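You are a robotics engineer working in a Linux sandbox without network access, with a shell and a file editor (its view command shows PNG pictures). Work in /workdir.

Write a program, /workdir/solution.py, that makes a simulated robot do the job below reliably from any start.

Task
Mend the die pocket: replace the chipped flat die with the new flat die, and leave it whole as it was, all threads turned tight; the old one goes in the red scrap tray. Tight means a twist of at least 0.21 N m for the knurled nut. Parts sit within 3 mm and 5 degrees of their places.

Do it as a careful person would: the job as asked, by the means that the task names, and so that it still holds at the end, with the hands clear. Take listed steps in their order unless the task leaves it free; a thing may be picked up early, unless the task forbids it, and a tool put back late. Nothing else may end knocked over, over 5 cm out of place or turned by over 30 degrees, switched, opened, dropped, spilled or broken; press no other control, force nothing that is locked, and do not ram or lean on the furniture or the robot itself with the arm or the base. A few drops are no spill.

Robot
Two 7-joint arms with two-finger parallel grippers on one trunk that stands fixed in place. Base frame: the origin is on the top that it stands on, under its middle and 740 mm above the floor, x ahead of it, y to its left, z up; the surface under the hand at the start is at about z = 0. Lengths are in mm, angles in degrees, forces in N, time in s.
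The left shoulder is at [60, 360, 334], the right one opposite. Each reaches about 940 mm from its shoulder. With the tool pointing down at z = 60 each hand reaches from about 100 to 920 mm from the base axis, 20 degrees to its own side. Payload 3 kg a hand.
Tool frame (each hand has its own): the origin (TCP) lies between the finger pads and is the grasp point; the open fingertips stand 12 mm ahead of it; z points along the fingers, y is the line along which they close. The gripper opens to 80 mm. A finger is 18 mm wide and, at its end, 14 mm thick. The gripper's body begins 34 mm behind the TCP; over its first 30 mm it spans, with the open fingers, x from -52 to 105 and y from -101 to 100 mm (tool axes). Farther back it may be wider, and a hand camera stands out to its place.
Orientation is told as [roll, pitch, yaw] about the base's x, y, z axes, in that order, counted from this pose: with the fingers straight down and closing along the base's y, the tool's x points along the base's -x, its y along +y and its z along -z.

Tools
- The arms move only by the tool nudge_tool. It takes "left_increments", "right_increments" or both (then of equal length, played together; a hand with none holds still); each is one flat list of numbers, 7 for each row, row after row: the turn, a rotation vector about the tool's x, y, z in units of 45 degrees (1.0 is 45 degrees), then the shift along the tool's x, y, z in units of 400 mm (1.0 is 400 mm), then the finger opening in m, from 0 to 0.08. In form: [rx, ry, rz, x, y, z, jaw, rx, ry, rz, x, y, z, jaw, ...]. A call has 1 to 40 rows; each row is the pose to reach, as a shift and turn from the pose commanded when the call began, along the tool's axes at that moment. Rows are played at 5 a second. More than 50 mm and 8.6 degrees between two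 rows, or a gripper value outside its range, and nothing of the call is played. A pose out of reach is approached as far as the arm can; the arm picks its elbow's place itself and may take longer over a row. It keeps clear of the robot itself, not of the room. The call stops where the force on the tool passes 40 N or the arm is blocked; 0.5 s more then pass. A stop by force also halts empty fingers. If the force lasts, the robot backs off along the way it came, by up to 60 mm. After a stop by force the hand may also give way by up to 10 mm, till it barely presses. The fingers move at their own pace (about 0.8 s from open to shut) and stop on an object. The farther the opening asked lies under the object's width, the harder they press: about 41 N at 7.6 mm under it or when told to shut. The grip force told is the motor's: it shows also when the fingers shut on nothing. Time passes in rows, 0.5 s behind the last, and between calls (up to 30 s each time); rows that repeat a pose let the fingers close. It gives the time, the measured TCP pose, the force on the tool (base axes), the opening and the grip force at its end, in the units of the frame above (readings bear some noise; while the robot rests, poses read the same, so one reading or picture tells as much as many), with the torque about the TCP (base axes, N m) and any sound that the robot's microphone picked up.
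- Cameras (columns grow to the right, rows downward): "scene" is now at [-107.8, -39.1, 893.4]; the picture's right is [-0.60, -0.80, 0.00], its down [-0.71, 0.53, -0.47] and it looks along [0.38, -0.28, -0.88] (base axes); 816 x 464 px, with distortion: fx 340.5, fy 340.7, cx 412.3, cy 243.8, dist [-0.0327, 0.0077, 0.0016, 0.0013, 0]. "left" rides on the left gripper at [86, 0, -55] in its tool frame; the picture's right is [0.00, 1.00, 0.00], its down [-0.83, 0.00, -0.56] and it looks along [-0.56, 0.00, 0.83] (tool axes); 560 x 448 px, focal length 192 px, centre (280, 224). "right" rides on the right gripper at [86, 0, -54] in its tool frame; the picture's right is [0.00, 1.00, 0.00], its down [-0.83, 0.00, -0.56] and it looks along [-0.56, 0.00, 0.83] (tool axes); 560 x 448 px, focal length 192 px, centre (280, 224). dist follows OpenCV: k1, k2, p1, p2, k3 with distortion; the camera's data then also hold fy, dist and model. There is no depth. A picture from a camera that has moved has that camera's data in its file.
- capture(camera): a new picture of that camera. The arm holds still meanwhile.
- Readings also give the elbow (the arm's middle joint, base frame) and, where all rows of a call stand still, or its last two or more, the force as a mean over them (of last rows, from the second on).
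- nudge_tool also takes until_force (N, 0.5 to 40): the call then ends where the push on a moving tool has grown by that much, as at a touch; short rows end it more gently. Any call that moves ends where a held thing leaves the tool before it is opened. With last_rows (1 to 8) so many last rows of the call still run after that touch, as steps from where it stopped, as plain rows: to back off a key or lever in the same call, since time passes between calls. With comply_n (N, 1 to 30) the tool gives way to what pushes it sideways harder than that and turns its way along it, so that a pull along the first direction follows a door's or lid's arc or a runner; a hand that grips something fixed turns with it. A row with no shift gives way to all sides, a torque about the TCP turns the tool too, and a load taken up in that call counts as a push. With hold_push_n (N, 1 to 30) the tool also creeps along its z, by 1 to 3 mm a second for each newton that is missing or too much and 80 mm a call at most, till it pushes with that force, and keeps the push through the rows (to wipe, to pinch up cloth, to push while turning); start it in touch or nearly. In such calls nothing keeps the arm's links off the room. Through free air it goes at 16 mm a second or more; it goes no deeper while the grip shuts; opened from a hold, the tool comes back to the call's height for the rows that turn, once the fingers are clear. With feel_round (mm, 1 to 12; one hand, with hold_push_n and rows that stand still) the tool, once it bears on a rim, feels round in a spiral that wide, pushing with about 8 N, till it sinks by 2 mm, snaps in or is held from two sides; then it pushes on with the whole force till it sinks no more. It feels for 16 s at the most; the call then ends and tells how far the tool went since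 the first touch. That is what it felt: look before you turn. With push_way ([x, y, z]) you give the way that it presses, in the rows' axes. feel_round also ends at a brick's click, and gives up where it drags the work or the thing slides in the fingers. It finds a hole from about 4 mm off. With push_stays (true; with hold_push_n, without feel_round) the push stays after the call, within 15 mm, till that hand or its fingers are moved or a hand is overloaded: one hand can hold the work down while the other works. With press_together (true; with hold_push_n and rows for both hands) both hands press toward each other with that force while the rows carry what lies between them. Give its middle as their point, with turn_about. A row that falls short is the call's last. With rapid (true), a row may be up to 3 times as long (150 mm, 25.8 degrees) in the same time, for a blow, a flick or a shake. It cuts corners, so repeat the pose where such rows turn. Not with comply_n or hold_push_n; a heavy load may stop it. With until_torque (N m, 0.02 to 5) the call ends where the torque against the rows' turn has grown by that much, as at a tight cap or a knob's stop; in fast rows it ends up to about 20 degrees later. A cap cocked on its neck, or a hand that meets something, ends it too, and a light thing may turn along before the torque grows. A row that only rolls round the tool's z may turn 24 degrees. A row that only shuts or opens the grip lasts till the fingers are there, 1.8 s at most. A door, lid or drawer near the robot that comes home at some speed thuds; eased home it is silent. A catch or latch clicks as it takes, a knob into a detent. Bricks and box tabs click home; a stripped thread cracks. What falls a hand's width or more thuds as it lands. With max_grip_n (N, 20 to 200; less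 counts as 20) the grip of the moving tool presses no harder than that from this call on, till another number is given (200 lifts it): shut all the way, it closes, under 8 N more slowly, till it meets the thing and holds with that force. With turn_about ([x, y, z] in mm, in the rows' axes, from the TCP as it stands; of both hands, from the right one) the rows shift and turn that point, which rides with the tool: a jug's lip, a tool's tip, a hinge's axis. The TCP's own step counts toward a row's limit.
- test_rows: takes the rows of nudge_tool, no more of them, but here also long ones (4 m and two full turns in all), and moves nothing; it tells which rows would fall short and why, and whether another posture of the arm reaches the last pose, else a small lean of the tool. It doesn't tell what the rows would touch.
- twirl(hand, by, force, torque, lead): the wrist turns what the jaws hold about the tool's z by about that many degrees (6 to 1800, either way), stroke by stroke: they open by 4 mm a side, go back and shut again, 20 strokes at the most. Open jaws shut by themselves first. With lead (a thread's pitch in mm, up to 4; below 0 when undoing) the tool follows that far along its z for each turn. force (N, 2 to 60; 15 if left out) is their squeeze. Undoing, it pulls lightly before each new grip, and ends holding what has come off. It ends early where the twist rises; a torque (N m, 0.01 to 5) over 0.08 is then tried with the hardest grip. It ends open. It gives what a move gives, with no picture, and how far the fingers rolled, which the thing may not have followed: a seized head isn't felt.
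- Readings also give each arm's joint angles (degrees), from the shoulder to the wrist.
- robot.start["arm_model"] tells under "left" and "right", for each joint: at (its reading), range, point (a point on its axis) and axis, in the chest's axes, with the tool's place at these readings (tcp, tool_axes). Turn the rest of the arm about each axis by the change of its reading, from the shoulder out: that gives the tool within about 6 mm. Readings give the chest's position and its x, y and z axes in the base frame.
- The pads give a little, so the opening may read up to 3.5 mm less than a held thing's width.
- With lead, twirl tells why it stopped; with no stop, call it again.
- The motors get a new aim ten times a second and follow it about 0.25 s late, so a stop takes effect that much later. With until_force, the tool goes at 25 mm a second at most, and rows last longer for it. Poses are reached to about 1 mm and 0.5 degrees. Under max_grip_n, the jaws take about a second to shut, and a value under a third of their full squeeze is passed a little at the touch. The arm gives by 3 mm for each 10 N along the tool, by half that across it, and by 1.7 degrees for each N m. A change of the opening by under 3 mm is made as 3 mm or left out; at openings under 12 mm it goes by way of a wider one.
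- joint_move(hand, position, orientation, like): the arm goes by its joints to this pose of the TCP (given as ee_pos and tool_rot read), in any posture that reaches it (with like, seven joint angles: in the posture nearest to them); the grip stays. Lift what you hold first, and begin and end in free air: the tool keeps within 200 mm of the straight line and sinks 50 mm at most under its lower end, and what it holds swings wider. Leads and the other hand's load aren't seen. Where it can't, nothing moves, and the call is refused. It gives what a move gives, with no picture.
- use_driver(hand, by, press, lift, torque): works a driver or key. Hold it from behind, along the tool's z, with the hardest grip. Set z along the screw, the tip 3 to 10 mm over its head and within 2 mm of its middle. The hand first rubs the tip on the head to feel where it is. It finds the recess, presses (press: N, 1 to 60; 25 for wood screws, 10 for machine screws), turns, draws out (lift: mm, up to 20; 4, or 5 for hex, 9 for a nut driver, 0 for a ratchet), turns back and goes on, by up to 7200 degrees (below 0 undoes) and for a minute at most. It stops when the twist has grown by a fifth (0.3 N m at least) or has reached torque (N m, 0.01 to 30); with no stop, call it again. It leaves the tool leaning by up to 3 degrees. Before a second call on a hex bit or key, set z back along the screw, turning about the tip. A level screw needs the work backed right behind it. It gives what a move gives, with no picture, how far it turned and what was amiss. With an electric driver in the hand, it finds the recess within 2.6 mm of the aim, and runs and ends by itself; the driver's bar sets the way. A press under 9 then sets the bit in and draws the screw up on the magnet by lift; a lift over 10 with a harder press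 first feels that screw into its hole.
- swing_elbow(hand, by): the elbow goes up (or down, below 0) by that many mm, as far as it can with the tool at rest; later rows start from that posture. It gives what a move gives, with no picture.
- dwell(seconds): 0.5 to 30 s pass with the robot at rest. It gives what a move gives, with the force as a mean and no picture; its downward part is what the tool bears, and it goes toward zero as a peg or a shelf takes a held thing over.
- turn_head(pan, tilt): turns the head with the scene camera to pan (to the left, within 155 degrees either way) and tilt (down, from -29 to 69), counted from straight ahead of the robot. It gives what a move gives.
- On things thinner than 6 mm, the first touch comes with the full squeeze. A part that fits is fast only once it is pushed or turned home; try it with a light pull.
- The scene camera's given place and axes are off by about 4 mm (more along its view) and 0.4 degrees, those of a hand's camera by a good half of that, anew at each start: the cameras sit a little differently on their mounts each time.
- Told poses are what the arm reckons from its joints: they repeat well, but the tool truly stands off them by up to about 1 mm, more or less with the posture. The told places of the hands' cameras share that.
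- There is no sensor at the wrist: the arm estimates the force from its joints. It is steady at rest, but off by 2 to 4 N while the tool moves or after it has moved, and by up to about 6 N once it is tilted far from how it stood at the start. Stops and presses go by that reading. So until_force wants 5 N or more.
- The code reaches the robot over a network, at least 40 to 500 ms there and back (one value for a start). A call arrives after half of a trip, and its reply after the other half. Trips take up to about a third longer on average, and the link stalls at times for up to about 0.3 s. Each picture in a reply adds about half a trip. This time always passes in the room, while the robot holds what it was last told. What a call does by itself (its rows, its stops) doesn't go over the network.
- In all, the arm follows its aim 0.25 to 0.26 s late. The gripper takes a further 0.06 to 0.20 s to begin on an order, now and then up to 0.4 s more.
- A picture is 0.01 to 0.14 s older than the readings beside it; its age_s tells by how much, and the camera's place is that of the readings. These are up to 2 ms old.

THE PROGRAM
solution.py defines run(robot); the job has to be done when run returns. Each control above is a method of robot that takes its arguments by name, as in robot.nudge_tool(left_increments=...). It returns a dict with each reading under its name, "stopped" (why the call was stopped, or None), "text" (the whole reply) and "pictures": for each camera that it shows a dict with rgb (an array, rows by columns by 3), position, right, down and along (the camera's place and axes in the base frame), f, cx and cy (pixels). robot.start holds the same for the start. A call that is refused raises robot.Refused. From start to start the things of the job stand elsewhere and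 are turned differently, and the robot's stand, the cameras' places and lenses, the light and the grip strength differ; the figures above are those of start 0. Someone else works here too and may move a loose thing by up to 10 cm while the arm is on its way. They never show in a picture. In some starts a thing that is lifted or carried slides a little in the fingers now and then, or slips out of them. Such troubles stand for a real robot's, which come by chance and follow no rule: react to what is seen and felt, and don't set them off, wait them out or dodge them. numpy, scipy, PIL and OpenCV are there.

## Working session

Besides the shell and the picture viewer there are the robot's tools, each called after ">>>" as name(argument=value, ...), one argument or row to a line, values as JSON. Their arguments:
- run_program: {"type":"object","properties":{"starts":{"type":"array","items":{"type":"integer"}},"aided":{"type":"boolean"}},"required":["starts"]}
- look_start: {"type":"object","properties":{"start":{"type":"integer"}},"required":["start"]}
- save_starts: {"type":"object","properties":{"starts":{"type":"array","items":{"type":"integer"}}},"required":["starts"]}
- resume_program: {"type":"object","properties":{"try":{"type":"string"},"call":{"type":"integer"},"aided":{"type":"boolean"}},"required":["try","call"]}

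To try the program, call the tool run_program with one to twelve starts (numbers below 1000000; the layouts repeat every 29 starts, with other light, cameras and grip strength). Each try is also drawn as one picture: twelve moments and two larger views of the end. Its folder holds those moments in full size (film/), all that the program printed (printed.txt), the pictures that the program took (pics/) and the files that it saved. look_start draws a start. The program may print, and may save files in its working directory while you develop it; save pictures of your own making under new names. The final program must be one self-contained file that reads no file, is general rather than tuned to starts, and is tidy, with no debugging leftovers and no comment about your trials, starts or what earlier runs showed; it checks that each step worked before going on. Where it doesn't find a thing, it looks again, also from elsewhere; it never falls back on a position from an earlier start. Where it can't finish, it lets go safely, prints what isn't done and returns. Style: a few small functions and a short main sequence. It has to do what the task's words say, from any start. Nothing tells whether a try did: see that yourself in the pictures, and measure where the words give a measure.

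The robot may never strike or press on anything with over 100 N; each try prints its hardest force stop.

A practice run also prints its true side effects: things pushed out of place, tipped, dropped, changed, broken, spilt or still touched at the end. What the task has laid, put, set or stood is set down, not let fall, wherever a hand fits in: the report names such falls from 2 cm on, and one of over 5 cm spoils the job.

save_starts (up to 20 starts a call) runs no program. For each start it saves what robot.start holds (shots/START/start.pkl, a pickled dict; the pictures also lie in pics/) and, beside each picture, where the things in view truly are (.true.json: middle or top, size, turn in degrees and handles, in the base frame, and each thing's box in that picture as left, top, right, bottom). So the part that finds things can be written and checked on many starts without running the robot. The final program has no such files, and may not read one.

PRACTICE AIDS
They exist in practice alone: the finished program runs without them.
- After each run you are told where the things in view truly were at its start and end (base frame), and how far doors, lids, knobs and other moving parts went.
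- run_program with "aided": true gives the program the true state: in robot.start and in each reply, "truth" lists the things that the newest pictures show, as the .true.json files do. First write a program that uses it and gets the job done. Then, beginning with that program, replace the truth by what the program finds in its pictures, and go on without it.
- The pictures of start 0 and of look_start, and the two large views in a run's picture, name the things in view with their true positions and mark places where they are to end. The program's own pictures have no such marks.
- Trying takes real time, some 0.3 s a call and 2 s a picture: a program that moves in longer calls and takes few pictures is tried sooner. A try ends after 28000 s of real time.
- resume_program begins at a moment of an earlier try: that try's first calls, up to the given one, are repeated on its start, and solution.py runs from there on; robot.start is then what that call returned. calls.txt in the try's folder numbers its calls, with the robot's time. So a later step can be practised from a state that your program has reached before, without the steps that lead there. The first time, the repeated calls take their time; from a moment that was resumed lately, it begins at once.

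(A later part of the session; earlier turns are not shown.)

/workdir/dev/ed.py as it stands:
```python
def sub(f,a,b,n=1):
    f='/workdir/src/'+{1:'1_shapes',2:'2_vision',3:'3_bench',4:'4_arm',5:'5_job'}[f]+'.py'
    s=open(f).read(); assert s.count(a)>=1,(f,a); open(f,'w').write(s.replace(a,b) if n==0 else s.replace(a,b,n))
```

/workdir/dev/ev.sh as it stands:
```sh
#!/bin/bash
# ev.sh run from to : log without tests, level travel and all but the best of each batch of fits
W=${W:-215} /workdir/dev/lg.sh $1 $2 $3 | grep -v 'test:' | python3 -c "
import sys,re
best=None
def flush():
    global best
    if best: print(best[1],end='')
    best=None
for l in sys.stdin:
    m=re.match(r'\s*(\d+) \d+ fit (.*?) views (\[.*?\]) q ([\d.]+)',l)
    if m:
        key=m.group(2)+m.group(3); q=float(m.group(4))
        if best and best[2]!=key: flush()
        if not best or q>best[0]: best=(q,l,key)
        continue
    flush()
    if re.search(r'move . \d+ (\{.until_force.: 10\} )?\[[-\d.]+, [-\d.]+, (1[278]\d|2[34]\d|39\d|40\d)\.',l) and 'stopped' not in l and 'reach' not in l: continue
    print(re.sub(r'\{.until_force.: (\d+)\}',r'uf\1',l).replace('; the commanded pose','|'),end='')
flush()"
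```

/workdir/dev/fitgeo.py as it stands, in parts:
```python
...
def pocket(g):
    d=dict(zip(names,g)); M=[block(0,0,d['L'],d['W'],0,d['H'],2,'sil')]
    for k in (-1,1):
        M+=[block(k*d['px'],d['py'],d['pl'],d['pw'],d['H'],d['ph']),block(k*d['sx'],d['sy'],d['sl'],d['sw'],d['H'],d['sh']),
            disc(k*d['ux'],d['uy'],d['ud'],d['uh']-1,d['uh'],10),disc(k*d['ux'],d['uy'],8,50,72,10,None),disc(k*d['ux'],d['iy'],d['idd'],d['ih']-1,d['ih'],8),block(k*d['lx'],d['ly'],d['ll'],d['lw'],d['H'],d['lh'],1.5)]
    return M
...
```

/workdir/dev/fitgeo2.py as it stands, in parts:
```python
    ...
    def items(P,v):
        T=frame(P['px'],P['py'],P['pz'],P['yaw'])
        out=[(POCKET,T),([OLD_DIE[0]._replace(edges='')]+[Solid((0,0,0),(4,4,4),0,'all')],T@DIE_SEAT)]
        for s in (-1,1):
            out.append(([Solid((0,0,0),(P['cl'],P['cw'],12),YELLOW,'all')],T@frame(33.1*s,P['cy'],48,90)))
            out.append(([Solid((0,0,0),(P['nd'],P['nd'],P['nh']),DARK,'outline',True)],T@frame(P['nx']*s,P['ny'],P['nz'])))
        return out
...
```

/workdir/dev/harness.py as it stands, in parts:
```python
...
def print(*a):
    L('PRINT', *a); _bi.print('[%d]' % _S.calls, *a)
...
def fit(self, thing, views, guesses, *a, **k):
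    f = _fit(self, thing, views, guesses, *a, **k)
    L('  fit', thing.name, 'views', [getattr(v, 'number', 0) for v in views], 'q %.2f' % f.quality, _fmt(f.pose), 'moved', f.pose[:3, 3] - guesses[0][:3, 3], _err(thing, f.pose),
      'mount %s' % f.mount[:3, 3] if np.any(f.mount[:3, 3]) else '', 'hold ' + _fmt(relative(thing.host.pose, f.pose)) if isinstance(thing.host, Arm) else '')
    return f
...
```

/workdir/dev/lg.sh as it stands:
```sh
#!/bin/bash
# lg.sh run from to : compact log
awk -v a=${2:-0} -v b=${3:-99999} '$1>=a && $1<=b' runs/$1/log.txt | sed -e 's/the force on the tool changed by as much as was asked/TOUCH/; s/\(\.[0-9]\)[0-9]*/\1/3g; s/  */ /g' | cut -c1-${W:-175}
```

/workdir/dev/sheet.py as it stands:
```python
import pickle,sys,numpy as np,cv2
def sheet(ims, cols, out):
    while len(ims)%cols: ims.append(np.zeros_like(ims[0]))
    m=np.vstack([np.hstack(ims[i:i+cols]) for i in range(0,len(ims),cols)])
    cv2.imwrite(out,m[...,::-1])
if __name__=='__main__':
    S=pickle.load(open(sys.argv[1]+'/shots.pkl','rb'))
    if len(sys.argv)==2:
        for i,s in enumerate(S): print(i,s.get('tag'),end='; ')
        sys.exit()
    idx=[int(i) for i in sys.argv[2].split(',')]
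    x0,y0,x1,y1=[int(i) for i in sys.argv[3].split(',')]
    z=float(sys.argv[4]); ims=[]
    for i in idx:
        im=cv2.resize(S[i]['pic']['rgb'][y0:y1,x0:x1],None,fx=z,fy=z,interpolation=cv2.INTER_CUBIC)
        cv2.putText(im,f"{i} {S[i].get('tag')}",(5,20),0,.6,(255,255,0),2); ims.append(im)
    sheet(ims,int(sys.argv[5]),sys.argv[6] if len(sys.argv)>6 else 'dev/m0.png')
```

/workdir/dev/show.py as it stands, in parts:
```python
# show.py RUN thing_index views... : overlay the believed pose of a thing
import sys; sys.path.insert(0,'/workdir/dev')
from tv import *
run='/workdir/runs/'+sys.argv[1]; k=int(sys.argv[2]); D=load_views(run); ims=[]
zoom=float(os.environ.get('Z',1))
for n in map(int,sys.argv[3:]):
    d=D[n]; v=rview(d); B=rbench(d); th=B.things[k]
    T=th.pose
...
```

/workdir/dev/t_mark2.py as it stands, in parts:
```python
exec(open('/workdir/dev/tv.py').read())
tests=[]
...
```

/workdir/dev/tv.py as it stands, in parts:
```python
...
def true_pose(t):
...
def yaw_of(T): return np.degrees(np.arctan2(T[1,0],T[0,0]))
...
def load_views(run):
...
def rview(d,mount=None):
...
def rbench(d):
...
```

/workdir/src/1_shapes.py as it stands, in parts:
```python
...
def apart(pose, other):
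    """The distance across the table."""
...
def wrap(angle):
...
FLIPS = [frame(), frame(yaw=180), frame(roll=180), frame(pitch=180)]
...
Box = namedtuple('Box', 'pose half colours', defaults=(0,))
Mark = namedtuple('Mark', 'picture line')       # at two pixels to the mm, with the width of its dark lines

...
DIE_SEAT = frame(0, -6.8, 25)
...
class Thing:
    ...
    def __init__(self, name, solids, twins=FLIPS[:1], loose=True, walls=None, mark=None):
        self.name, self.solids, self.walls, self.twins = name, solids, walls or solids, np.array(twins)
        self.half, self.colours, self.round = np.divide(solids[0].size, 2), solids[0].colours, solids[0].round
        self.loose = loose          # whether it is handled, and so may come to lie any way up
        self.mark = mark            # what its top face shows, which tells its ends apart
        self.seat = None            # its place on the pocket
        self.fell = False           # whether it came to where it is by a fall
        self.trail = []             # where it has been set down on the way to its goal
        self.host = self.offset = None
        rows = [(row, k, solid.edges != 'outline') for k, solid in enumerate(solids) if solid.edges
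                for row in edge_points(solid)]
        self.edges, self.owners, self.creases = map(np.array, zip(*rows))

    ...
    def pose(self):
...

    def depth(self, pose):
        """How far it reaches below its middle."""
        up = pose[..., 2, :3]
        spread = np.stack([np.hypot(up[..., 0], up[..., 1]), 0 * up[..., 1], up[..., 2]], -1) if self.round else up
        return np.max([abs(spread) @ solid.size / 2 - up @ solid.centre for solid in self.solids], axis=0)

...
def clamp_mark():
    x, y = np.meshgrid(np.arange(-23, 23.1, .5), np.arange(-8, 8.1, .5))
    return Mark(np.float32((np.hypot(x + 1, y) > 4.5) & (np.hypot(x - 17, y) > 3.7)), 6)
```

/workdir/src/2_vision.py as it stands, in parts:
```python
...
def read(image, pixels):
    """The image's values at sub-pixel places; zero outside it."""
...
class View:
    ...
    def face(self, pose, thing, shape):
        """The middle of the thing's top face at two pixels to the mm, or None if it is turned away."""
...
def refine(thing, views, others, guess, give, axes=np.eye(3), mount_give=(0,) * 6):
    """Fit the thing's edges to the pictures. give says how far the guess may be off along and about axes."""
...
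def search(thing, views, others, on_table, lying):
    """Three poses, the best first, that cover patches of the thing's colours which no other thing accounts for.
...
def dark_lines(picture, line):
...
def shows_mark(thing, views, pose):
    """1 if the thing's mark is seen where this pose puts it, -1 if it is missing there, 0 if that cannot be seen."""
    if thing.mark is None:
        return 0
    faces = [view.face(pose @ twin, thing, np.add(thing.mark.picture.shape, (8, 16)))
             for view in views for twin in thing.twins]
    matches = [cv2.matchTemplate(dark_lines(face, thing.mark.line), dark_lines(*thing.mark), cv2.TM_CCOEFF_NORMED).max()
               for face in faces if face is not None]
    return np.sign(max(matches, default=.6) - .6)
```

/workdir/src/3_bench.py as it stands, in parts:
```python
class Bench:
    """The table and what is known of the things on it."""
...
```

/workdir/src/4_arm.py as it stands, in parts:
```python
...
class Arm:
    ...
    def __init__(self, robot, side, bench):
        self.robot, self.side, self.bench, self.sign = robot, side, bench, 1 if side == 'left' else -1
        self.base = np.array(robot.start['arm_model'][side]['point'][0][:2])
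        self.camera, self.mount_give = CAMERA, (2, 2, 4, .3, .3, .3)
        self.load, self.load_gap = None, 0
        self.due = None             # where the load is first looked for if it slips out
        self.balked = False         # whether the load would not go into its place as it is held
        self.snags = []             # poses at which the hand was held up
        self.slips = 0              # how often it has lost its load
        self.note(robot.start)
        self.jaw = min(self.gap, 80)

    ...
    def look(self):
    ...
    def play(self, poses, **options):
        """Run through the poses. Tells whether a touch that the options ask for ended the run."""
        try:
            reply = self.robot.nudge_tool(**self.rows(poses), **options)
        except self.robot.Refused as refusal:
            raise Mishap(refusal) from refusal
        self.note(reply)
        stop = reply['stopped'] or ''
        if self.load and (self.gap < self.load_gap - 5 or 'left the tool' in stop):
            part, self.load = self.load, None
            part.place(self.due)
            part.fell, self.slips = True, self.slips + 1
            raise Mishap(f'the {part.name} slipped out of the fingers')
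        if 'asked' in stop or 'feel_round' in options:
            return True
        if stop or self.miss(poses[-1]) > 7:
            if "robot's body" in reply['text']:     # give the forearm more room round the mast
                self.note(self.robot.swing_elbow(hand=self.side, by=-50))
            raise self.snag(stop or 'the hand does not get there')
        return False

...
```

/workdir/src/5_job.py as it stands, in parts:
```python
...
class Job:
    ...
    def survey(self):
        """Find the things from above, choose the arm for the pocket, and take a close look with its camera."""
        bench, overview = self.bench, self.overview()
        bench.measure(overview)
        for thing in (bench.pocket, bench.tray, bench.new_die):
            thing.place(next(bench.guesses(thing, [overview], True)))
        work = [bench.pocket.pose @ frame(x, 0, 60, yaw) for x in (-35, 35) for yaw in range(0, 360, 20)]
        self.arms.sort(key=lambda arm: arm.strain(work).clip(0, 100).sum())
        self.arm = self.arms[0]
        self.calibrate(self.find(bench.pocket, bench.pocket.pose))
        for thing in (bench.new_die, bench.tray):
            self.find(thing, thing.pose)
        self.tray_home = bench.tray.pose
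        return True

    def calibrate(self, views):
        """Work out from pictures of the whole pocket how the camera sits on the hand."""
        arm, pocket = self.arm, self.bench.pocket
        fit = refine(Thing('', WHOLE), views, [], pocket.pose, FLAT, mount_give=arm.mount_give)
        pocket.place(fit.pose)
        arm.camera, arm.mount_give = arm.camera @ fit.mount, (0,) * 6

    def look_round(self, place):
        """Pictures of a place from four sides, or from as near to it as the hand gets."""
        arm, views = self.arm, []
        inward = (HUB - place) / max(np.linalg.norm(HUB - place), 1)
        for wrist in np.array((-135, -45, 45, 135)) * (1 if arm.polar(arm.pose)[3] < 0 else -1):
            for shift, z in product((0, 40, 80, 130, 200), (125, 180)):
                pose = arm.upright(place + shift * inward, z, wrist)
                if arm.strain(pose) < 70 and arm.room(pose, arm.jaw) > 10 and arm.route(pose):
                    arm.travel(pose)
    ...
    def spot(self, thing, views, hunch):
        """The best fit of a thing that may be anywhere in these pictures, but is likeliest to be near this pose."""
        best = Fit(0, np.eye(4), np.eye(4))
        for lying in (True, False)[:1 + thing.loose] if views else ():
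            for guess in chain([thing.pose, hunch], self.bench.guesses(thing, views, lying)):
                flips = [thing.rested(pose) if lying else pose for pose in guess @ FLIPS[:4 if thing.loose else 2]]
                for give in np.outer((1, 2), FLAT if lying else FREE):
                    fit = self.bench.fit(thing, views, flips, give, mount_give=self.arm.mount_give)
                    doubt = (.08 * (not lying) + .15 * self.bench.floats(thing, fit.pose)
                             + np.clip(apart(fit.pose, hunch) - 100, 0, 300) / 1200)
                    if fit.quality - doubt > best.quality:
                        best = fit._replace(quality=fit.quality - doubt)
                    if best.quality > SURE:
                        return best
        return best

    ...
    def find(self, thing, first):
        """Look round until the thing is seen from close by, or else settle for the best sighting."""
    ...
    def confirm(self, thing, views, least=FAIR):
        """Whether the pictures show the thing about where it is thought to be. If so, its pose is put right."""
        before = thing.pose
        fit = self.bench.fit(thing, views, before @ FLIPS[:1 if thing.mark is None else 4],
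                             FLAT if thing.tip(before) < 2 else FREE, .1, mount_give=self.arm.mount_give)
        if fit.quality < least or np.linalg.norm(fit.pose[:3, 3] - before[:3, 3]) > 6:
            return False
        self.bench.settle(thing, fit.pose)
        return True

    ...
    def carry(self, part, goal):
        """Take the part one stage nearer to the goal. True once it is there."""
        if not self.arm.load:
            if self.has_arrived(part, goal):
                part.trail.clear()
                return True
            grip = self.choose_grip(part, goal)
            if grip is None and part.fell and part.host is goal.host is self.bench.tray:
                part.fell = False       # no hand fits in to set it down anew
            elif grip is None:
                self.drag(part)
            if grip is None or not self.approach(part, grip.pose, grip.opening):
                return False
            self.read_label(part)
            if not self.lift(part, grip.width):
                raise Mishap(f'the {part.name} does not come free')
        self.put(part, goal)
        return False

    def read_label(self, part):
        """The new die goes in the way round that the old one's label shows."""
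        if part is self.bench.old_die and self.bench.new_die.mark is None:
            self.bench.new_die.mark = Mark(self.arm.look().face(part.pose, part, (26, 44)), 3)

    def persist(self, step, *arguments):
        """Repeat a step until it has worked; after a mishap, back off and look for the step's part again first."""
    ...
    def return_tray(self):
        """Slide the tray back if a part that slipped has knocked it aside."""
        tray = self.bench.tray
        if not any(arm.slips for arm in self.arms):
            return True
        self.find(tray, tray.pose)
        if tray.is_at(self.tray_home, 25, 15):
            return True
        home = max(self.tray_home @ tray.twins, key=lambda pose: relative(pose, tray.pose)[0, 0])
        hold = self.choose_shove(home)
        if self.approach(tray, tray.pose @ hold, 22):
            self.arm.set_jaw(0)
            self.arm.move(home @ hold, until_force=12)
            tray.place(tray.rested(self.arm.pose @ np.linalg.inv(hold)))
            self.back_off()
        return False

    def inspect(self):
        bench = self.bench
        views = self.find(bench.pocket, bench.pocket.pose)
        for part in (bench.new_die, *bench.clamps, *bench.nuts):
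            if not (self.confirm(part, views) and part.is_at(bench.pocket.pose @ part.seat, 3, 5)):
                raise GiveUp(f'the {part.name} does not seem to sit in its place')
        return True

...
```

```bash
cd /workdir && cat > /tmp/m.py <<'E'
exec(open('/workdir/dev/tv.py').read())
runs=sorted(glob.glob('runs/042_*'))
ims=[]
for r in runs:
    D=load_views(r)
    m=next((d['mark'] for d in D.values() if d['mark']),None)
    im=cv2.resize(cv2.normalize(m[0],None,0,255,cv2.NORM_MINMAX).astype(np.uint8),None,fx=5,fy=5,interpolation=cv2.INTER_CUBIC)
    cv2.putText(im,r[-3:],(2,14),0,.5,255,1); ims.append(im)
im=np.vstack([np.hstack(ims[i:i+4]) for i in range(0,12,4)])
cv2.imwrite('dev/m1.png',im)
E
python /tmp/m.py; Z=2 python dev/show.py 042_start208 3 38 39 40 44
```

```text
(no output)
```

View /workdir/dev/m1.png

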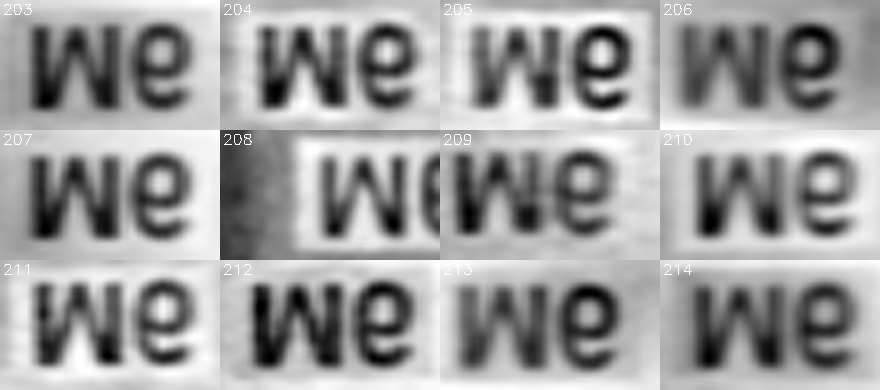

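View /workdir/dev/m0.png

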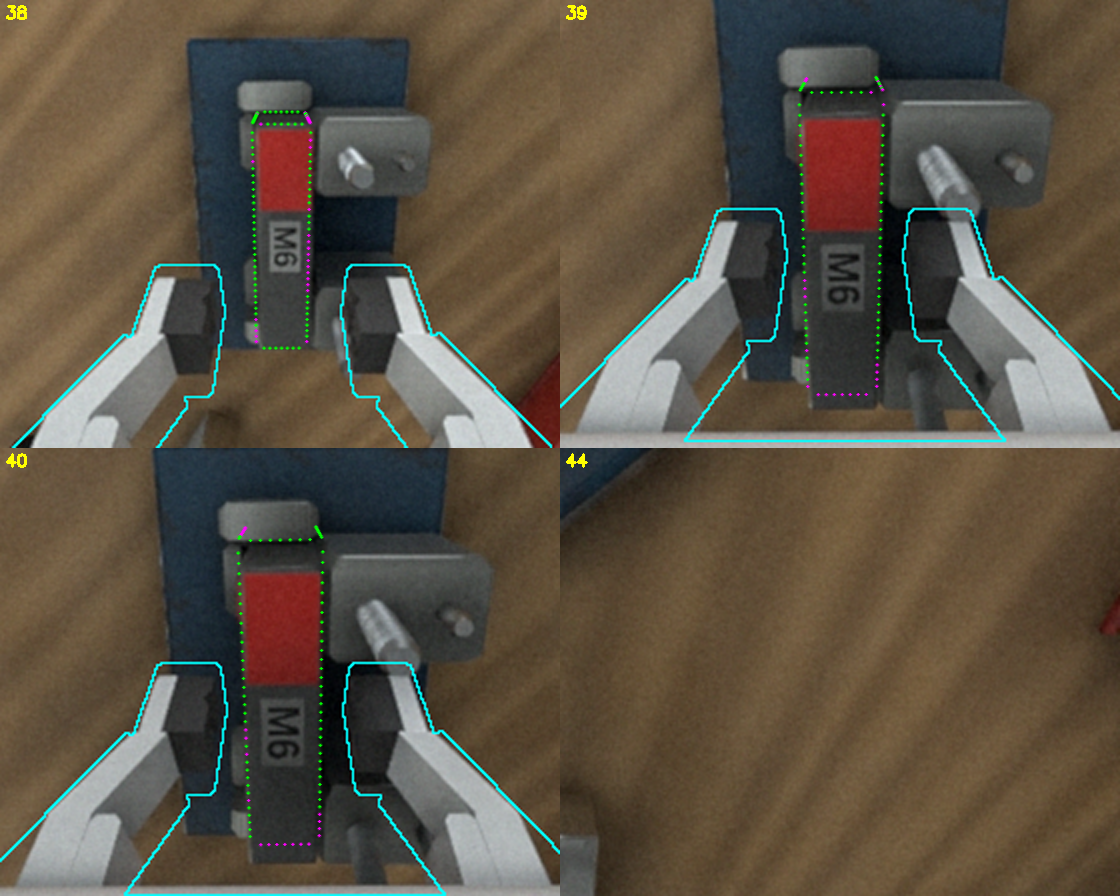

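```bash
cd /workdir && python - <<'E'
import re,glob,numpy as np
for name in ('chipped die','new die'):
    out=[]
    for f in sorted(glob.glob('runs/03[0-9]_*/log.txt')+glob.glob('runs/04*/log.txt')):
        for l in open(f):
            m=re.search(r'fit %s views (\[.*?\]) q ([\d.]+) \(([-\d.]+) ([-\d.]+) 33\.\d .*ERR \[(.*?)\] yaw (\S+) tilt 0'%name,l)
            if m and 'hold' not in l:
                e=np.array(m.group(5).split(),float); out.append((np.hypot(*e[:2]),f[5:-8],m.group(1),m.group(2),m.group(6)))
    out.sort(reverse=True); print(name,len(out),np.percentile([o[0] for o in out],[50,90,97])); print(*out[:8],sep='\n')
E
W=190 dev/ev.sh 042_start208 495 545 | tail -45
```

```text
chipped die 119 [0.64031242 1.51622777 4.88332099]
(np.float64(337.0701559022988), '038_start9', '[40]', '0.21', '3.4')
(np.float64(193.5770905866704), '036_start18', '[40]', '0.24', '-12.2')
(np.float64(155.35137591923672), '038_start44', '[37]', '0.07', '53.2')
(np.float64(5.70087712549569), '042_start208', '[39]', '0.69', '0.4')
(np.float64(4.186884283091665), '042_start208', '[38]', '0.75', '-0.2')
(np.float64(2.0615528128088303), '036_start54', '[41]', '0.83', '0.1')
(np.float64(1.979898987322333), '035_start42', '[37]', '0.83', '0.7')
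(np.float64(1.9209372712298545), '036_start54', '[40]', '0.89', '0.1')
new die 85 [0.50990195 1.18846351 1.8225196 ]
(np.float64(2.220360331117452), '032_start79', '[82, 83, 84, 85]', '0.78', '-0.2')
(np.float64(2.08806130178211), '032_start63', '[116]', '0.92', '-0.2')
(np.float64(1.8439088914585773), '042_start206', '[76, 77, 78, 79]', '0.83', '0.4')
(np.float64(1.8027756377319948), '036_start62', '[144, 145, 146, 147]', '0.81', '-0.2')
(np.float64(1.47648230602334), '042_start203', '[49]', '0.84', '0.5')
(np.float64(1.3892443989449803), '035_start56', '[67]', '0.76', '0.1')
(np.float64(1.3453624047073711), '042_start205', '[44]', '0.84', '0.8')
(np.float64(1.3), '035_start80', '[63]', '0.86', '0.8')
 495 694 move r 2 [420.0, 35.7, 55.0] [-0.2, 55.4, 149.7] F [3.1, 0.6, -0.4] Mz -0.1 gap 29.9 0.0 J 28 40 35 121 -87 77 -26 
 496 695 move r 2 [420.1, 35.4, 97.2] [-0.2, 55.4, 149.7] F [2.7, 0.7, -1.8] Mz -0.3 gap 29.9 0.1 J 27 34 38 123 -84 77 -30 
 497 695 fit new die views [79] q 0.78 (430.7 29.2 45.0 | 150.7 90.0 -180.0) moved [ 0.7 -0.8 0. ] ERR [-0.3 0.2 0. ] yaw -26.7 tilt 90 
 497 695 CHOOSE_GRIP new die die pocket
 499 695 APPROACH new die (434.2 27.3 95.5 | 150.7 -35.0 0.0) 36.0
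 501 699 move r 2 [420.1, 35.5, 136.7] [-0.2, 55.4, 149.8] F [4.2, 1.7, -1.9] Mz -0.5 gap 36.0 0.0 J 25 28 40 125 -80 76 -33 
 502 702 move r 14 [433.4, 27.7, 138.5] [-0.5, -34.9, 151.0] F [-0.9, -0.1, 0.7] Mz -0.1 gap 36.0 0.1 J -27 52 68 120 -19 53 -100 
 503 702 fit new die views [80] q 0.83 (430.4 29.3 45.0 | -28.7 90.0 180.0) moved [-0.3 0.1 0. ] ERR [-0.6 0.3 0. ] yaw -26.2 tilt 90 
 505 704 move r 4 [434.5, 27.8, 259.7] [-0.3, -35.0, 150.7] F [-1.2, -1.1, 1.0] Mz -0.2 gap 36.0 0.0 J -35 45 81 117 -11 65 -98 
 506 707 move r 12 [289.8, 0.1, 259.8] [-0.1, 0.3, 102.4] F [0.8, 0.9, 0.7] Mz -0.0 gap 36.0 0.0 J -74 22 131 146 -22 52 -28 
 507 712 JOINT_MOVE [58.5, -15.0, -1.1, 146.7, -0.4, 48.4, -44.5] 
 507 712 CHOOSE_GRIP new die die pocket
 509 712 APPROACH new die (423.4 33.1 66.0 | -28.7 -35.0 -0.0) 36.0
 511 719 move r 24 [423.2, 32.9, 258.5] [-0.2, -34.8, -28.3] F [0.1, 0.8, -1.1] Mz -0.1 gap 36.0 0.0 J 30 4 27 129 -46 55 114 
 512 725 move r 4 uf10 [423.7, 34.0, 108.3] [0.1, -35.2, -28.9] F [1.7, 1.1, 0.4] Mz -0.1 gap 36.0 0.0 J 93 27 -40 131 -38 31 119 
 513 725 fit new die views [81] q 0.70 (430.0 29.0 45.0 | 148.1 90.0 -180.0) moved [-0.4 -0.3 0. ] ERR [-1. 0. 0.] yaw -29.3 tilt 90 
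 513 725 CHOOSE_GRIP new die die pocket
 516 725 APPROACH new die (433.4 26.9 66.0 | 148.1 -35.0 0.0) 36.0
 521 736 move r 26 [288.2, 0.5, 123.8] [-0.7, -34.8, 130.7] F [-0.3, -0.3, -1.2] Mz 0.0 gap 36.0 0.0 J -2 39 44 121 -164 -33 72 right hand out of reach, approached as far as the arm can: row
 521 736 PRINT Trying again: the hand does not get there.
 521 736 BACK_OFF new die
 525 738 fit new die views [82] q 0.00 (430.0 29.0 45.0 | 148.1 90.0 -180.0) moved [0. 0. 0.] ERR [-1. 0. 0.] yaw -29.3 tilt 90 
 525 738 FIND new die (288.2 0.5 123.7 | 130.7 -34.7 -0.6)
```

```bash
cd /workdir && W=330 dev/lg.sh 042_start208 516 535 | cut -c1-330 | head -50; tail -5 runs/042_start208/log.txt | cut -c1-250
```

```text
 516 725 APPROACH new die (433.4 26.9 66.0 | 148.1 -35.0 0.0) 36.0
 517 725 test: right hand would fall short: row 4, 5 (row 4: joint 5, 6 at its end (1 is at the shoulder); short by 4.0 mm and 42.0 degrees; another posture of the arm reaches the last 
 519 728 move r 1 [394.8, 30.4, 124.6] [0.4, -35.0, -27.0] F [3.2, 1.8, -1.0] Mz -0.1 gap 36.0 0.0 J 103 23 -47 135 -38 31 119 
 520 730 move r 3 [290.4, -0.5, 125.3] [0.2, -35.2, -18.9] F [2.8, 1.6, 0.3] Mz -0.1 gap 36.0 0.1 J 144 23 -76 152 -33 25 119 
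 521 736 move r 26 [288.2, 0.5, 123.8] [-0.7, -34.8, 130.7] F [-0.3, -0.3, -1.2] Mz 0.0 gap 36.0 0.0 J -2 39 44 121 -164 -33 72 right hand out of reach, approached as far as the arm can: row 23 (row 23: joint 5, 6 at its end (1 is at the shoulder); short by 2.0 mm and 9.0 degrees)
 521 736 PRINT Trying again: the hand does not get there.
 521 736 BACK_OFF new die
 522 737 move r 2 [288.2, 0.5, 123.7] [-0.6, -34.7, 130.7] F [-0.2, -0.2, -1.2] Mz 0.0 gap 43.9 0.2 J -2 39 44 121 -164 -33 72 
 524 738 move r 2 [288.2, 0.5, 123.7] [-0.6, -34.7, 130.7] F [0.0, -0.3, -1.2] Mz 0.0 gap 43.9 0.0 J -2 39 44 121 -164 -33 72 
 525 738 fit new die views [82] q 0.00 (430.0 29.0 45.0 | 148.1 90.0 -180.0) moved [0. 0. 0.] ERR [-1. 0. 0.] yaw -29.3 tilt 90 
 525 738 FIND new die (288.2 0.5 123.7 | 130.7 -34.7 -0.6)
 526 738 test: right hand would fall short: row 2, 3, 4, 5 (row 2: joint 5, 6 at its end (1 is at the shoulder); short by 1.0 mm and 37.0 degrees; another posture of the arm reaches the
 527 738 test: right hand would fall short: row 3, 4, 5, 6, 7 (row 3: joint 5, 6 at its end (1 is at the shoulder); short by 1.0 mm and 37.0 degrees; another posture of the arm reaches 
 528 738 test: right hand would fall short: row 1, 2, 3, 4, 5 (row 1: joint 5, 6 at its end (1 is at the shoulder); short by 48.0 mm and 0.0 degrees; another posture of the arm reaches 
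 529 738 test: right hand would fall short: row 3, 4, 5, 6, 7 (row 3: joint 5, 6 at its end (1 is at the shoulder); short by 18.0 mm and 37.0 degrees; another posture of the arm reaches
 530 738 test: right hand would fall short: row 2, 3, 4, 5 (row 2: joint 5, 6 at its end (1 is at the shoulder); short by 14.0 mm and 35.0 degrees; another posture of the arm reaches th
 531 738 test: right hand would fall short: row 3, 4, 5, 6, 7 (row 3: joint 5, 6 at its end (1 is at the shoulder); short by 1.0 mm and 37.0 degrees; another posture of the arm reaches 
 532 738 test: right hand would fall short: row 1, 2, 3, 4, 5 (row 1: joint 5, 6 at its end (1 is at the shoulder); short by 48.0 mm and 0.0 degrees; another posture of the arm reaches 
 533 738 test: right hand would fall short: row 3, 4, 5, 6, 7 (row 3: joint 5, 6 at its end (1 is at the shoulder); short by 18.0 mm and 37.0 degrees; another posture of the arm reaches
 534 738 test: right hand would fall short: row 2, 3, 4, 5 (row 2: joint 5, 6 at its end (1 is at the shoulder); short by 26.0 mm and 34.0 degrees; another posture of the arm reaches th
 535 738 test: right hand would fall short: row 3, 4, 5, 6, 7 (row 3: joint 5, 6 at its end (1 is at the shoulder); short by 1.0 mm and 37.0 degrees; another posture of the arm reaches 
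1641   944 BACK_OFF
1642   945    move r 2  [288.2, 0.5, 123.7] [-0.6, -34.7, 130.7] F [0.3, -0.2, -0.9] Mz 0.01 gap 79.9 0.1 J -2 39 44 121 -164 -33 72 
1644   945    test: right hand would fall short: row 1, 2, 3, 4, 5, 6, 7, 8 (row 1: joint 5, 6 at its end (1 is at the shoulder); short by 128.0 mm and 1.0 degrees; another posture of the ar
1645   945    test: right hand would fall short: row 3, 4, 5, 6, 7, 8, 9 (row 3: joint 5, 6 at its end (1 is at the shoulder); short by 64.0 mm and 18.0 degrees; another posture of the arm r
1645   945 PRINT Trying again: the hand finds no way there.
```

```bash
cd /workdir && cat > dev/t_mark3.py <<'E'
exec(open('/workdir/dev/tv.py').read())
def score(th,v,T,m):
    f=v.face(T,th,np.add(m.shape,(8,16)))
    return np.nan if f is None else cv2.matchTemplate(dark_lines(f,3),dark_lines(m,3),cv2.TM_CCOEFF_NORMED).max()
res={}; ims=[]
for r in sorted(glob.glob('runs/042_*')+glob.glob('runs/038_*')+glob.glob('runs/036_*')+glob.glob('runs/035_*')):
    try: D=load_views(r)
    except Exception: continue
    n0=next((n for n,d in D.items() if d['mark']),None)
    if n0 is None or n0<8: continue
    B=rbench(D[5]); th=B.new_die; seat=B.pocket.pose@DIE_SEAT
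    sv=[]
    for n in range(1,5):
        d=dict(D[n]); d['camera']=D[5]['camera']; sv.append(rview(d))
    faces=[v.face(seat,th,(26,44)) for v in sv]
    g=rview(D[n0-1]).face(rbench(D[n0-1]).pocket.pose@DIE_SEAT,th,(26,44))
    T={'old':D[n0]['mark'][0],'seat':g,'mean':np.mean(faces,0),'median':np.median(faces,0)}
    ims.append(np.hstack([cv2.resize(cv2.normalize(f,None,0,255,cv2.NORM_MINMAX).astype(np.uint8),None,fx=3,fy=3,interpolation=cv2.INTER_CUBIC) for f in faces+[T['mean'],T['median'],g]]))
    for n,d in D.items():
        t=next((t for t in d['truth'] if t['name']=='flat die' and 'centre' in t),None)
        if not t or t['tilt']>2 or n<5 or np.linalg.norm(d['hand'][:2,3]-t['centre'][:2])>25 or d['gap']<25: continue
        v=rview(d); P=refine(th,[v],[],true_pose(t),(1,1,0,0,0,1)).pose
        kind='look' if d['hand'][2,3]>120 else 'near'
        if t['centre'][2]>25: kind+='-seated'
        for k,m in T.items():
            res.setdefault((kind,k),[]).append((score(th,v,P,m),score(th,v,P@FLIPS[1],m),r[5:],n))
for k,o in sorted(res.items()):
    o=[x for x in o if x[0]==x[0]]
    a=np.array([x[:2] for x in o]); print(k,len(o),'right',np.percentile(a[:,0],[0,2,10,50]),'wrong',np.percentile(a[:,1],[50,90,98,100]),'margin',np.sort(a[:,0]-a[:,1])[:4], sorted(o)[0][2:])
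cv2.imwrite('dev/m1.png',np.vstack(ims[-12:]))
E
python dev/t_mark3.py
```

```text
('look', 'mean') 124 right [0.67 0.7  0.73 0.82] wrong [0.31 0.35 0.38 0.4 ] margin [0.35 0.36 0.37 0.38] ('036_start44', 7)
('look', 'median') 124 right [0.7  0.72 0.74 0.81] wrong [0.3  0.35 0.38 0.39] margin [0.37 0.4  0.41 0.41] ('035_start56', 51)
('look', 'old') 124 right [0.21 0.23 0.74 0.83] wrong [0.29 0.33 0.35 0.37] margin [-0.06 -0.04 -0.03  0.01] ('042_start208', 7)
('look', 'seat') 124 right [0.67 0.71 0.75 0.83] wrong [0.29 0.34 0.35 0.38] margin [0.36 0.43 0.43 0.44] ('036_start44', 7)
('look-seated', 'mean') 136 right [0.67 0.69 0.74 0.82] wrong [0.3  0.35 0.38 0.39] margin [0.35 0.37 0.37 0.38] ('036_start44', 130)
('look-seated', 'median') 136 right [0.7  0.71 0.76 0.82] wrong [0.3  0.35 0.37 0.39] margin [0.38 0.4  0.41 0.42] ('035_start61', 165)
('look-seated', 'old') 136 right [0.69 0.74 0.79 0.86] wrong [0.3  0.34 0.36 0.37] margin [0.41 0.44 0.45 0.48] ('036_start44', 130)
('look-seated', 'seat') 136 right [0.67 0.73 0.79 0.86] wrong [0.31 0.34 0.37 0.39] margin [0.43 0.44 0.44 0.45] ('036_start44', 130)
('near', 'mean') 191 right [0.48 0.57 0.68 0.79] wrong [0.27 0.34 0.4  0.42] margin [0.17 0.21 0.26 0.27] ('042_start208', 61)
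('near', 'median') 191 right [0.48 0.58 0.69 0.79] wrong [0.28 0.34 0.39 0.41] margin [0.17 0.21 0.26 0.28] ('042_start208', 61)
('near', 'old') 191 right [0.13 0.23 0.83 0.9 ] wrong [0.3  0.34 0.36 0.4 ] margin [-0.05 -0.01 -0.    0.  ] ('042_start208', 61)
('near', 'seat') 191 right [0.47 0.69 0.82 0.9 ] wrong [0.31 0.35 0.37 0.38] margin [0.13 0.27 0.37 0.45] ('042_start208', 75)
('near-seated', 'mean') 35 right [0.64 0.69 0.76 0.82] wrong [0.29 0.33 0.36 0.37] margin [0.4  0.44 0.48 0.49] ('036_start62', 61)
('near-seated', 'median') 35 right [0.65 0.71 0.76 0.82] wrong [0.29 0.33 0.36 0.37] margin [0.43 0.48 0.48 0.49] ('036_start62', 61)
('near-seated', 'old') 35 right [0.77 0.79 0.86 0.9 ] wrong [0.29 0.34 0.35 0.35] margin [0.52 0.53 0.53 0.53] ('035_start61', 123)
('near-seated', 'seat') 35 right [0.79 0.83 0.87 0.9 ] wrong [0.31 0.34 0.35 0.36] margin [0.5  0.54 0.54 0.55] ('035_start61', 123)
```

View /workdir/dev/m1.png

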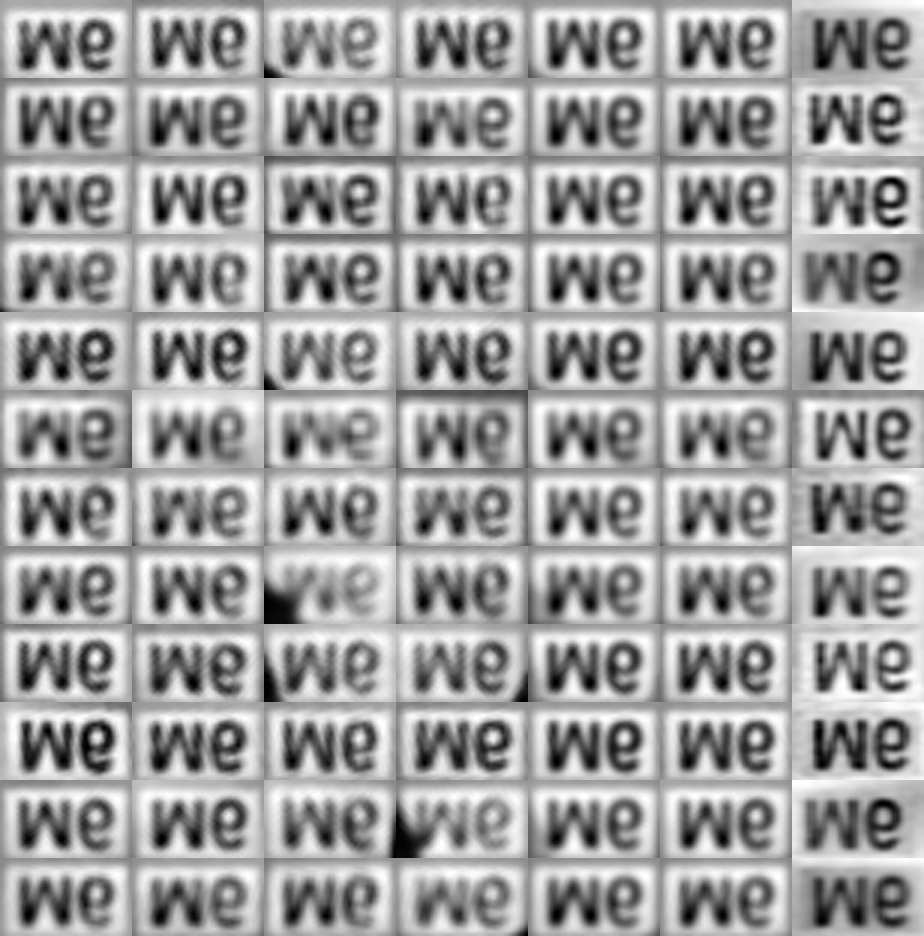

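```bash
cd /workdir && cat > dev/t_mark4.py <<'E'
exec(open('/workdir/dev/tv.py').read())
m=clamp_mark(); res={}
def score(th,v,T):
    o=[]
    for tw in th.twins:
        f=v.face(T@tw,th,np.add(m.picture.shape,(8,16)))
        if f is not None: o.append(cv2.matchTemplate(dark_lines(f,6),dark_lines(*m),cv2.TM_CCOEFF_NORMED).max())
    return max(o,default=np.nan)
th=Bench().clamps[0]
for r in sorted(glob.glob('runs/042_*')+glob.glob('runs/038_*')):
    D=load_views(r)
    for n,d in D.items():
        if n<5 or d['gap']<30: continue
        for k in (4,5):
            P=d['things'][k]
            if P is None or apart(P,d['hand'])>25 or d['hand'][2,3]-P[2,3]>90 or P[2,2]<.99: continue
            if any(apart(P,N)<12 for N in d['things'][6:] if N is not None): continue
            t=[t for t in d['truth'] if t['name']=='die clamp' and 'centre' in t and np.linalg.norm(P[:3,3]-t['centre'])<3 and abs(wrap(yaw_of(P)-t['yaw']-90))<5]
            if not t: continue
            v=rview(d); res.setdefault(P[2,3]>30,[]).append((score(th,v,P),score(th,v,P@FLIPS[1]),r[5:],n))
for k,o in sorted(res.items()):
    o=[x for x in o if x[0]==x[0]]
    a=np.array([x[:2] for x in o]); print(k,len(o),'right',np.percentile(a[:,0],[0,2,10,50]),'wrong',np.percentile(a[:,1],[50,90,98,100]),'margin',np.sort(a[:,0]-a[:,1])[:4], sorted(o)[0][2:])
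E
python dev/t_mark4.py
```

```text
False 113 right [0.72 0.73 0.76 0.81] wrong [0.47 0.5  0.51 0.52] margin [0.27 0.28 0.28 0.28] ('042_start209', 44)
True 130 right [0.03 0.06 0.15 0.35] wrong [0.07 0.2  0.36 0.42] margin [-0.07 -0.06 -0.06 -0.05] ('038_start28', 24)
```

```bash
cd /workdir && cp -r src /tmp/src_bak5 && cat > dev/t_mark5.py <<'E'
exec(open('/workdir/dev/tv.py').read())
def score(th,v,T,m):
    f=v.face(T,th,np.add(m.shape,(8,16)))
    return np.nan if f is None else cv2.matchTemplate(dark_lines(f,3),dark_lines(m,3),cv2.TM_CCOEFF_NORMED).max()
ims=[]; done=set()
for r in sorted(glob.glob('runs/0[234]*'),reverse=True):
    lay=int(r.split('start')[1])%29
    if lay in done: continue
    try: D=load_views(r)
    except Exception: continue
    n0=next((n for n,d in D.items() if d.get('mark')),None)
    if n0 is None or n0<8 or not np.allclose(D[4]['camera'],D[1]['camera']) or np.allclose(D[5]['camera'],D[1]['camera']): continue
    done.add(lay)
    B=Bench(); B.pocket.offset=D[5]['things'][0]; th=B.new_die; seat=B.pocket.pose@DIE_SEAT
    sv=[]
    for n in range(1,5):
        d=dict(D[n]); d['camera']=D[5]['camera']; sv.append(rview(d))
    faces=[v.face(seat,th,(26,44)) for v in sv]; m=np.median(faces,0)
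    im=np.hstack([cv2.resize(cv2.normalize(f,None,0,255,cv2.NORM_MINMAX).astype(np.uint8),None,fx=2,fy=2,interpolation=cv2.INTER_CUBIC) for f in faces+[m]]); cv2.putText(im,str(lay),(0,12),0,.45,255,1); ims.append(im)
    o=[]
    for n,d in D.items():
        t=next((t for t in d['truth'] if t['name']=='flat die' and 'centre' in t),None)
        if not t or t['tilt']>2 or n<5 or np.linalg.norm(d['hand'][:2,3]-t['centre'][:2])>25 or d['gap']<25: continue
        v=rview(d); P=refine(th,[v],[],true_pose(t),(1,1,0,0,0,1)).pose
        o.append((score(th,v,P,m),score(th,v,P@FLIPS[1],m)))
    o=np.array(o).reshape(-1,2); print(lay,r[5:],len(o),'%.2f %.2f'%(np.nanmin(o[:,0],initial=1),np.nanmax(o[:,1],initial=0)),end=' | ')
if len(ims)%2: ims.append(0*ims[0])
cv2.imwrite('dev/m1.png',np.vstack([np.hstack(ims[i:i+2]) for i in range(0,len(ims),2)]))
E
python dev/t_mark5.py
```

```text
11 042_start214 9 0.72 0.31 | 10 042_start213 11 0.60 0.35 | 9 042_start212 11 0.82 0.36 | 8 042_start211 11 0.78 0.39 | 7 042_start210 9 0.76 0.30 | 6 042_start209 11 0.75 0.30 | 5 042_start208 15 0.48 0.37 | 4 042_start207 7 0.81 0.33 | 3 042_start206 8 0.80 0.35 | 2 042_start205 11 0.70 0.34 | 1 042_start204 11 0.80 0.35 | 0 042_start203 11 0.74 0.36 | 28 038_start57 12 0.76 0.33 | 25 038_start54 19 0.77 0.38 | 22 038_start51 10 0.76 0.38 | 17 038_start46 10 0.77 0.33 | 15 038_start44 19 0.67 0.37 | 13 038_start42 11 0.78 0.35 | 24 036_start24 22 0.86 0.41 | 18 036_start18 8 0.79 0.34 | 14 036_start14 21 0.80 0.39 | 27 035_start56 22 0.65 0.34 | 23 035_start52 19 0.78 0.33 | 16 035_start45 19 0.81 0.39 | 21 032_start79 11 0.81 0.35 | 19 032_start77 8 0.71 0.31 | 26 022_start26 12 0.68 0.36 | 
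```

View /workdir/dev/m1.png

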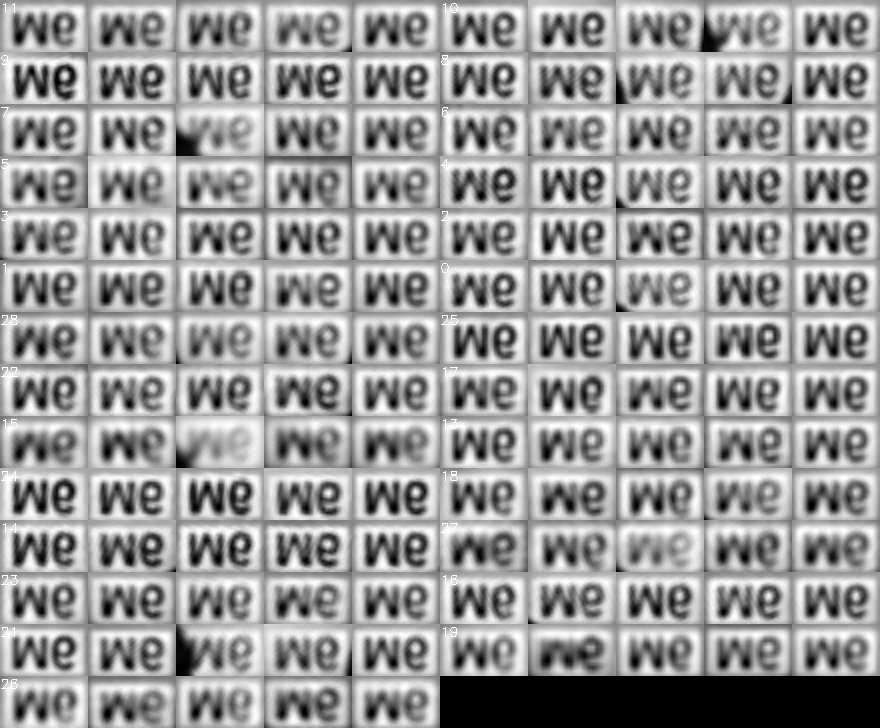

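```bash
cd /workdir && cat > /tmp/e.py <<'E'
import sys; sys.path.insert(0,'dev')
from ed import sub
sub(1,"Mark = namedtuple('Mark', 'picture line')       # at two pixels to the mm, with the width of its dark lines",
      "Mark = namedtuple('Mark', 'picture line least')     # at two pixels to the mm; its lines' width; the least match")
sub(1,"(np.hypot(x - 17, y) > 3.7)), 6)","(np.hypot(x - 17, y) > 3.7)), 6, .6)")
sub(1,"""        self.fell = False           # whether it came to where it is by a fall
""","""        self.fell = False           # whether it came to where it is by a fall
        self.falls = 0              # how often it has slipped out of the fingers
""")
sub(2,"""    faces = [view.face(pose @ twin, thing, np.add(thing.mark.picture.shape, (8, 16)))
             for view in views for twin in thing.twins]
    matches = [cv2.matchTemplate(dark_lines(face, thing.mark.line), dark_lines(*thing.mark), cv2.TM_CCOEFF_NORMED).max()
               for face in faces if face is not None]
    return np.sign(max(matches, default=.6) - .6)
""","""    picture, line, least = thing.mark
    faces = [view.face(pose @ twin, thing, np.add(picture.shape, (8, 16))) for view in views for twin in thing.twins]
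    matches = [cv2.matchTemplate(dark_lines(face, line), dark_lines(picture, line), cv2.TM_CCOEFF_NORMED).max()
               for face in faces if face is not None]
    return np.sign(max(matches, default=least) - least)
""")
sub(4,"""        self.slips = 0              # how often it has lost its load
""","")
sub(4,"part.fell, self.slips = True, self.slips + 1","part.fell, part.falls = True, part.falls + 1")
sub(5,"if not any(arm.slips for arm in self.arms):","if not any(thing.falls for thing in self.bench.things):")
sub(5,"""        self.calibrate(self.find(bench.pocket, bench.pocket.pose))
""","""        views = self.find(bench.pocket, bench.pocket.pose)
        self.calibrate(views)
        self.read_label(views)
""")
sub(5,"""        arm.camera, arm.mount_give = arm.camera @ fit.mount, (0,) * 6
""","""        arm.camera, arm.mount_give = arm.camera @ fit.mount, (0,) * 6
        for view in views:
            view.pose = view.pose @ fit.mount

    def read_label(self, views):
        \"\"\"The new die goes in the way round that the old one's label shows.\"\"\"
        die = self.bench.old_die
        faces = [face for view in views if (face := view.face(die.pose, die, (26, 44))) is not None]
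        self.bench.new_die.mark = Mark(np.median(faces, axis=0), 3, .5)
""")
sub(5,"""            self.read_label(part)
""","")
sub(5,"""    def read_label(self, part):
        \"\"\"The new die goes in the way round that the old one's label shows.\"\"\"
        if part is self.bench.old_die and self.bench.new_die.mark is None:
            self.bench.new_die.mark = Mark(self.arm.look().face(part.pose, part, (26, 44)), 3)

""","")
sub(1,"""    def depth(self, pose):
""","""    def lookalikes(self):
        \"\"\"The turns that keep its outline. Only a thing that has fallen may be upside down unawares.\"\"\"
        return FLIPS if self.falls else FLIPS[:2]

    def depth(self, pose):
""")
sub(5,"guess @ FLIPS[:4 if thing.loose else 2]]","guess @ thing.lookalikes()]")
sub(5,"before @ FLIPS[:1 if thing.mark is None else 4],","before @ (thing.lookalikes() if thing.mark else FLIPS[:1]),")
E
python /tmp/e.py; grep -n "lookalikes" src/*
```

```text
src/1_shapes.py:172:    def lookalikes(self):
src/5_job.py:83:                flips = [thing.rested(pose) if lying else pose for pose in guess @ thing.lookalikes()]
src/5_job.py:128:        fit = self.bench.fit(thing, views, before @ (thing.lookalikes() if thing.mark else FLIPS[:1]),
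```

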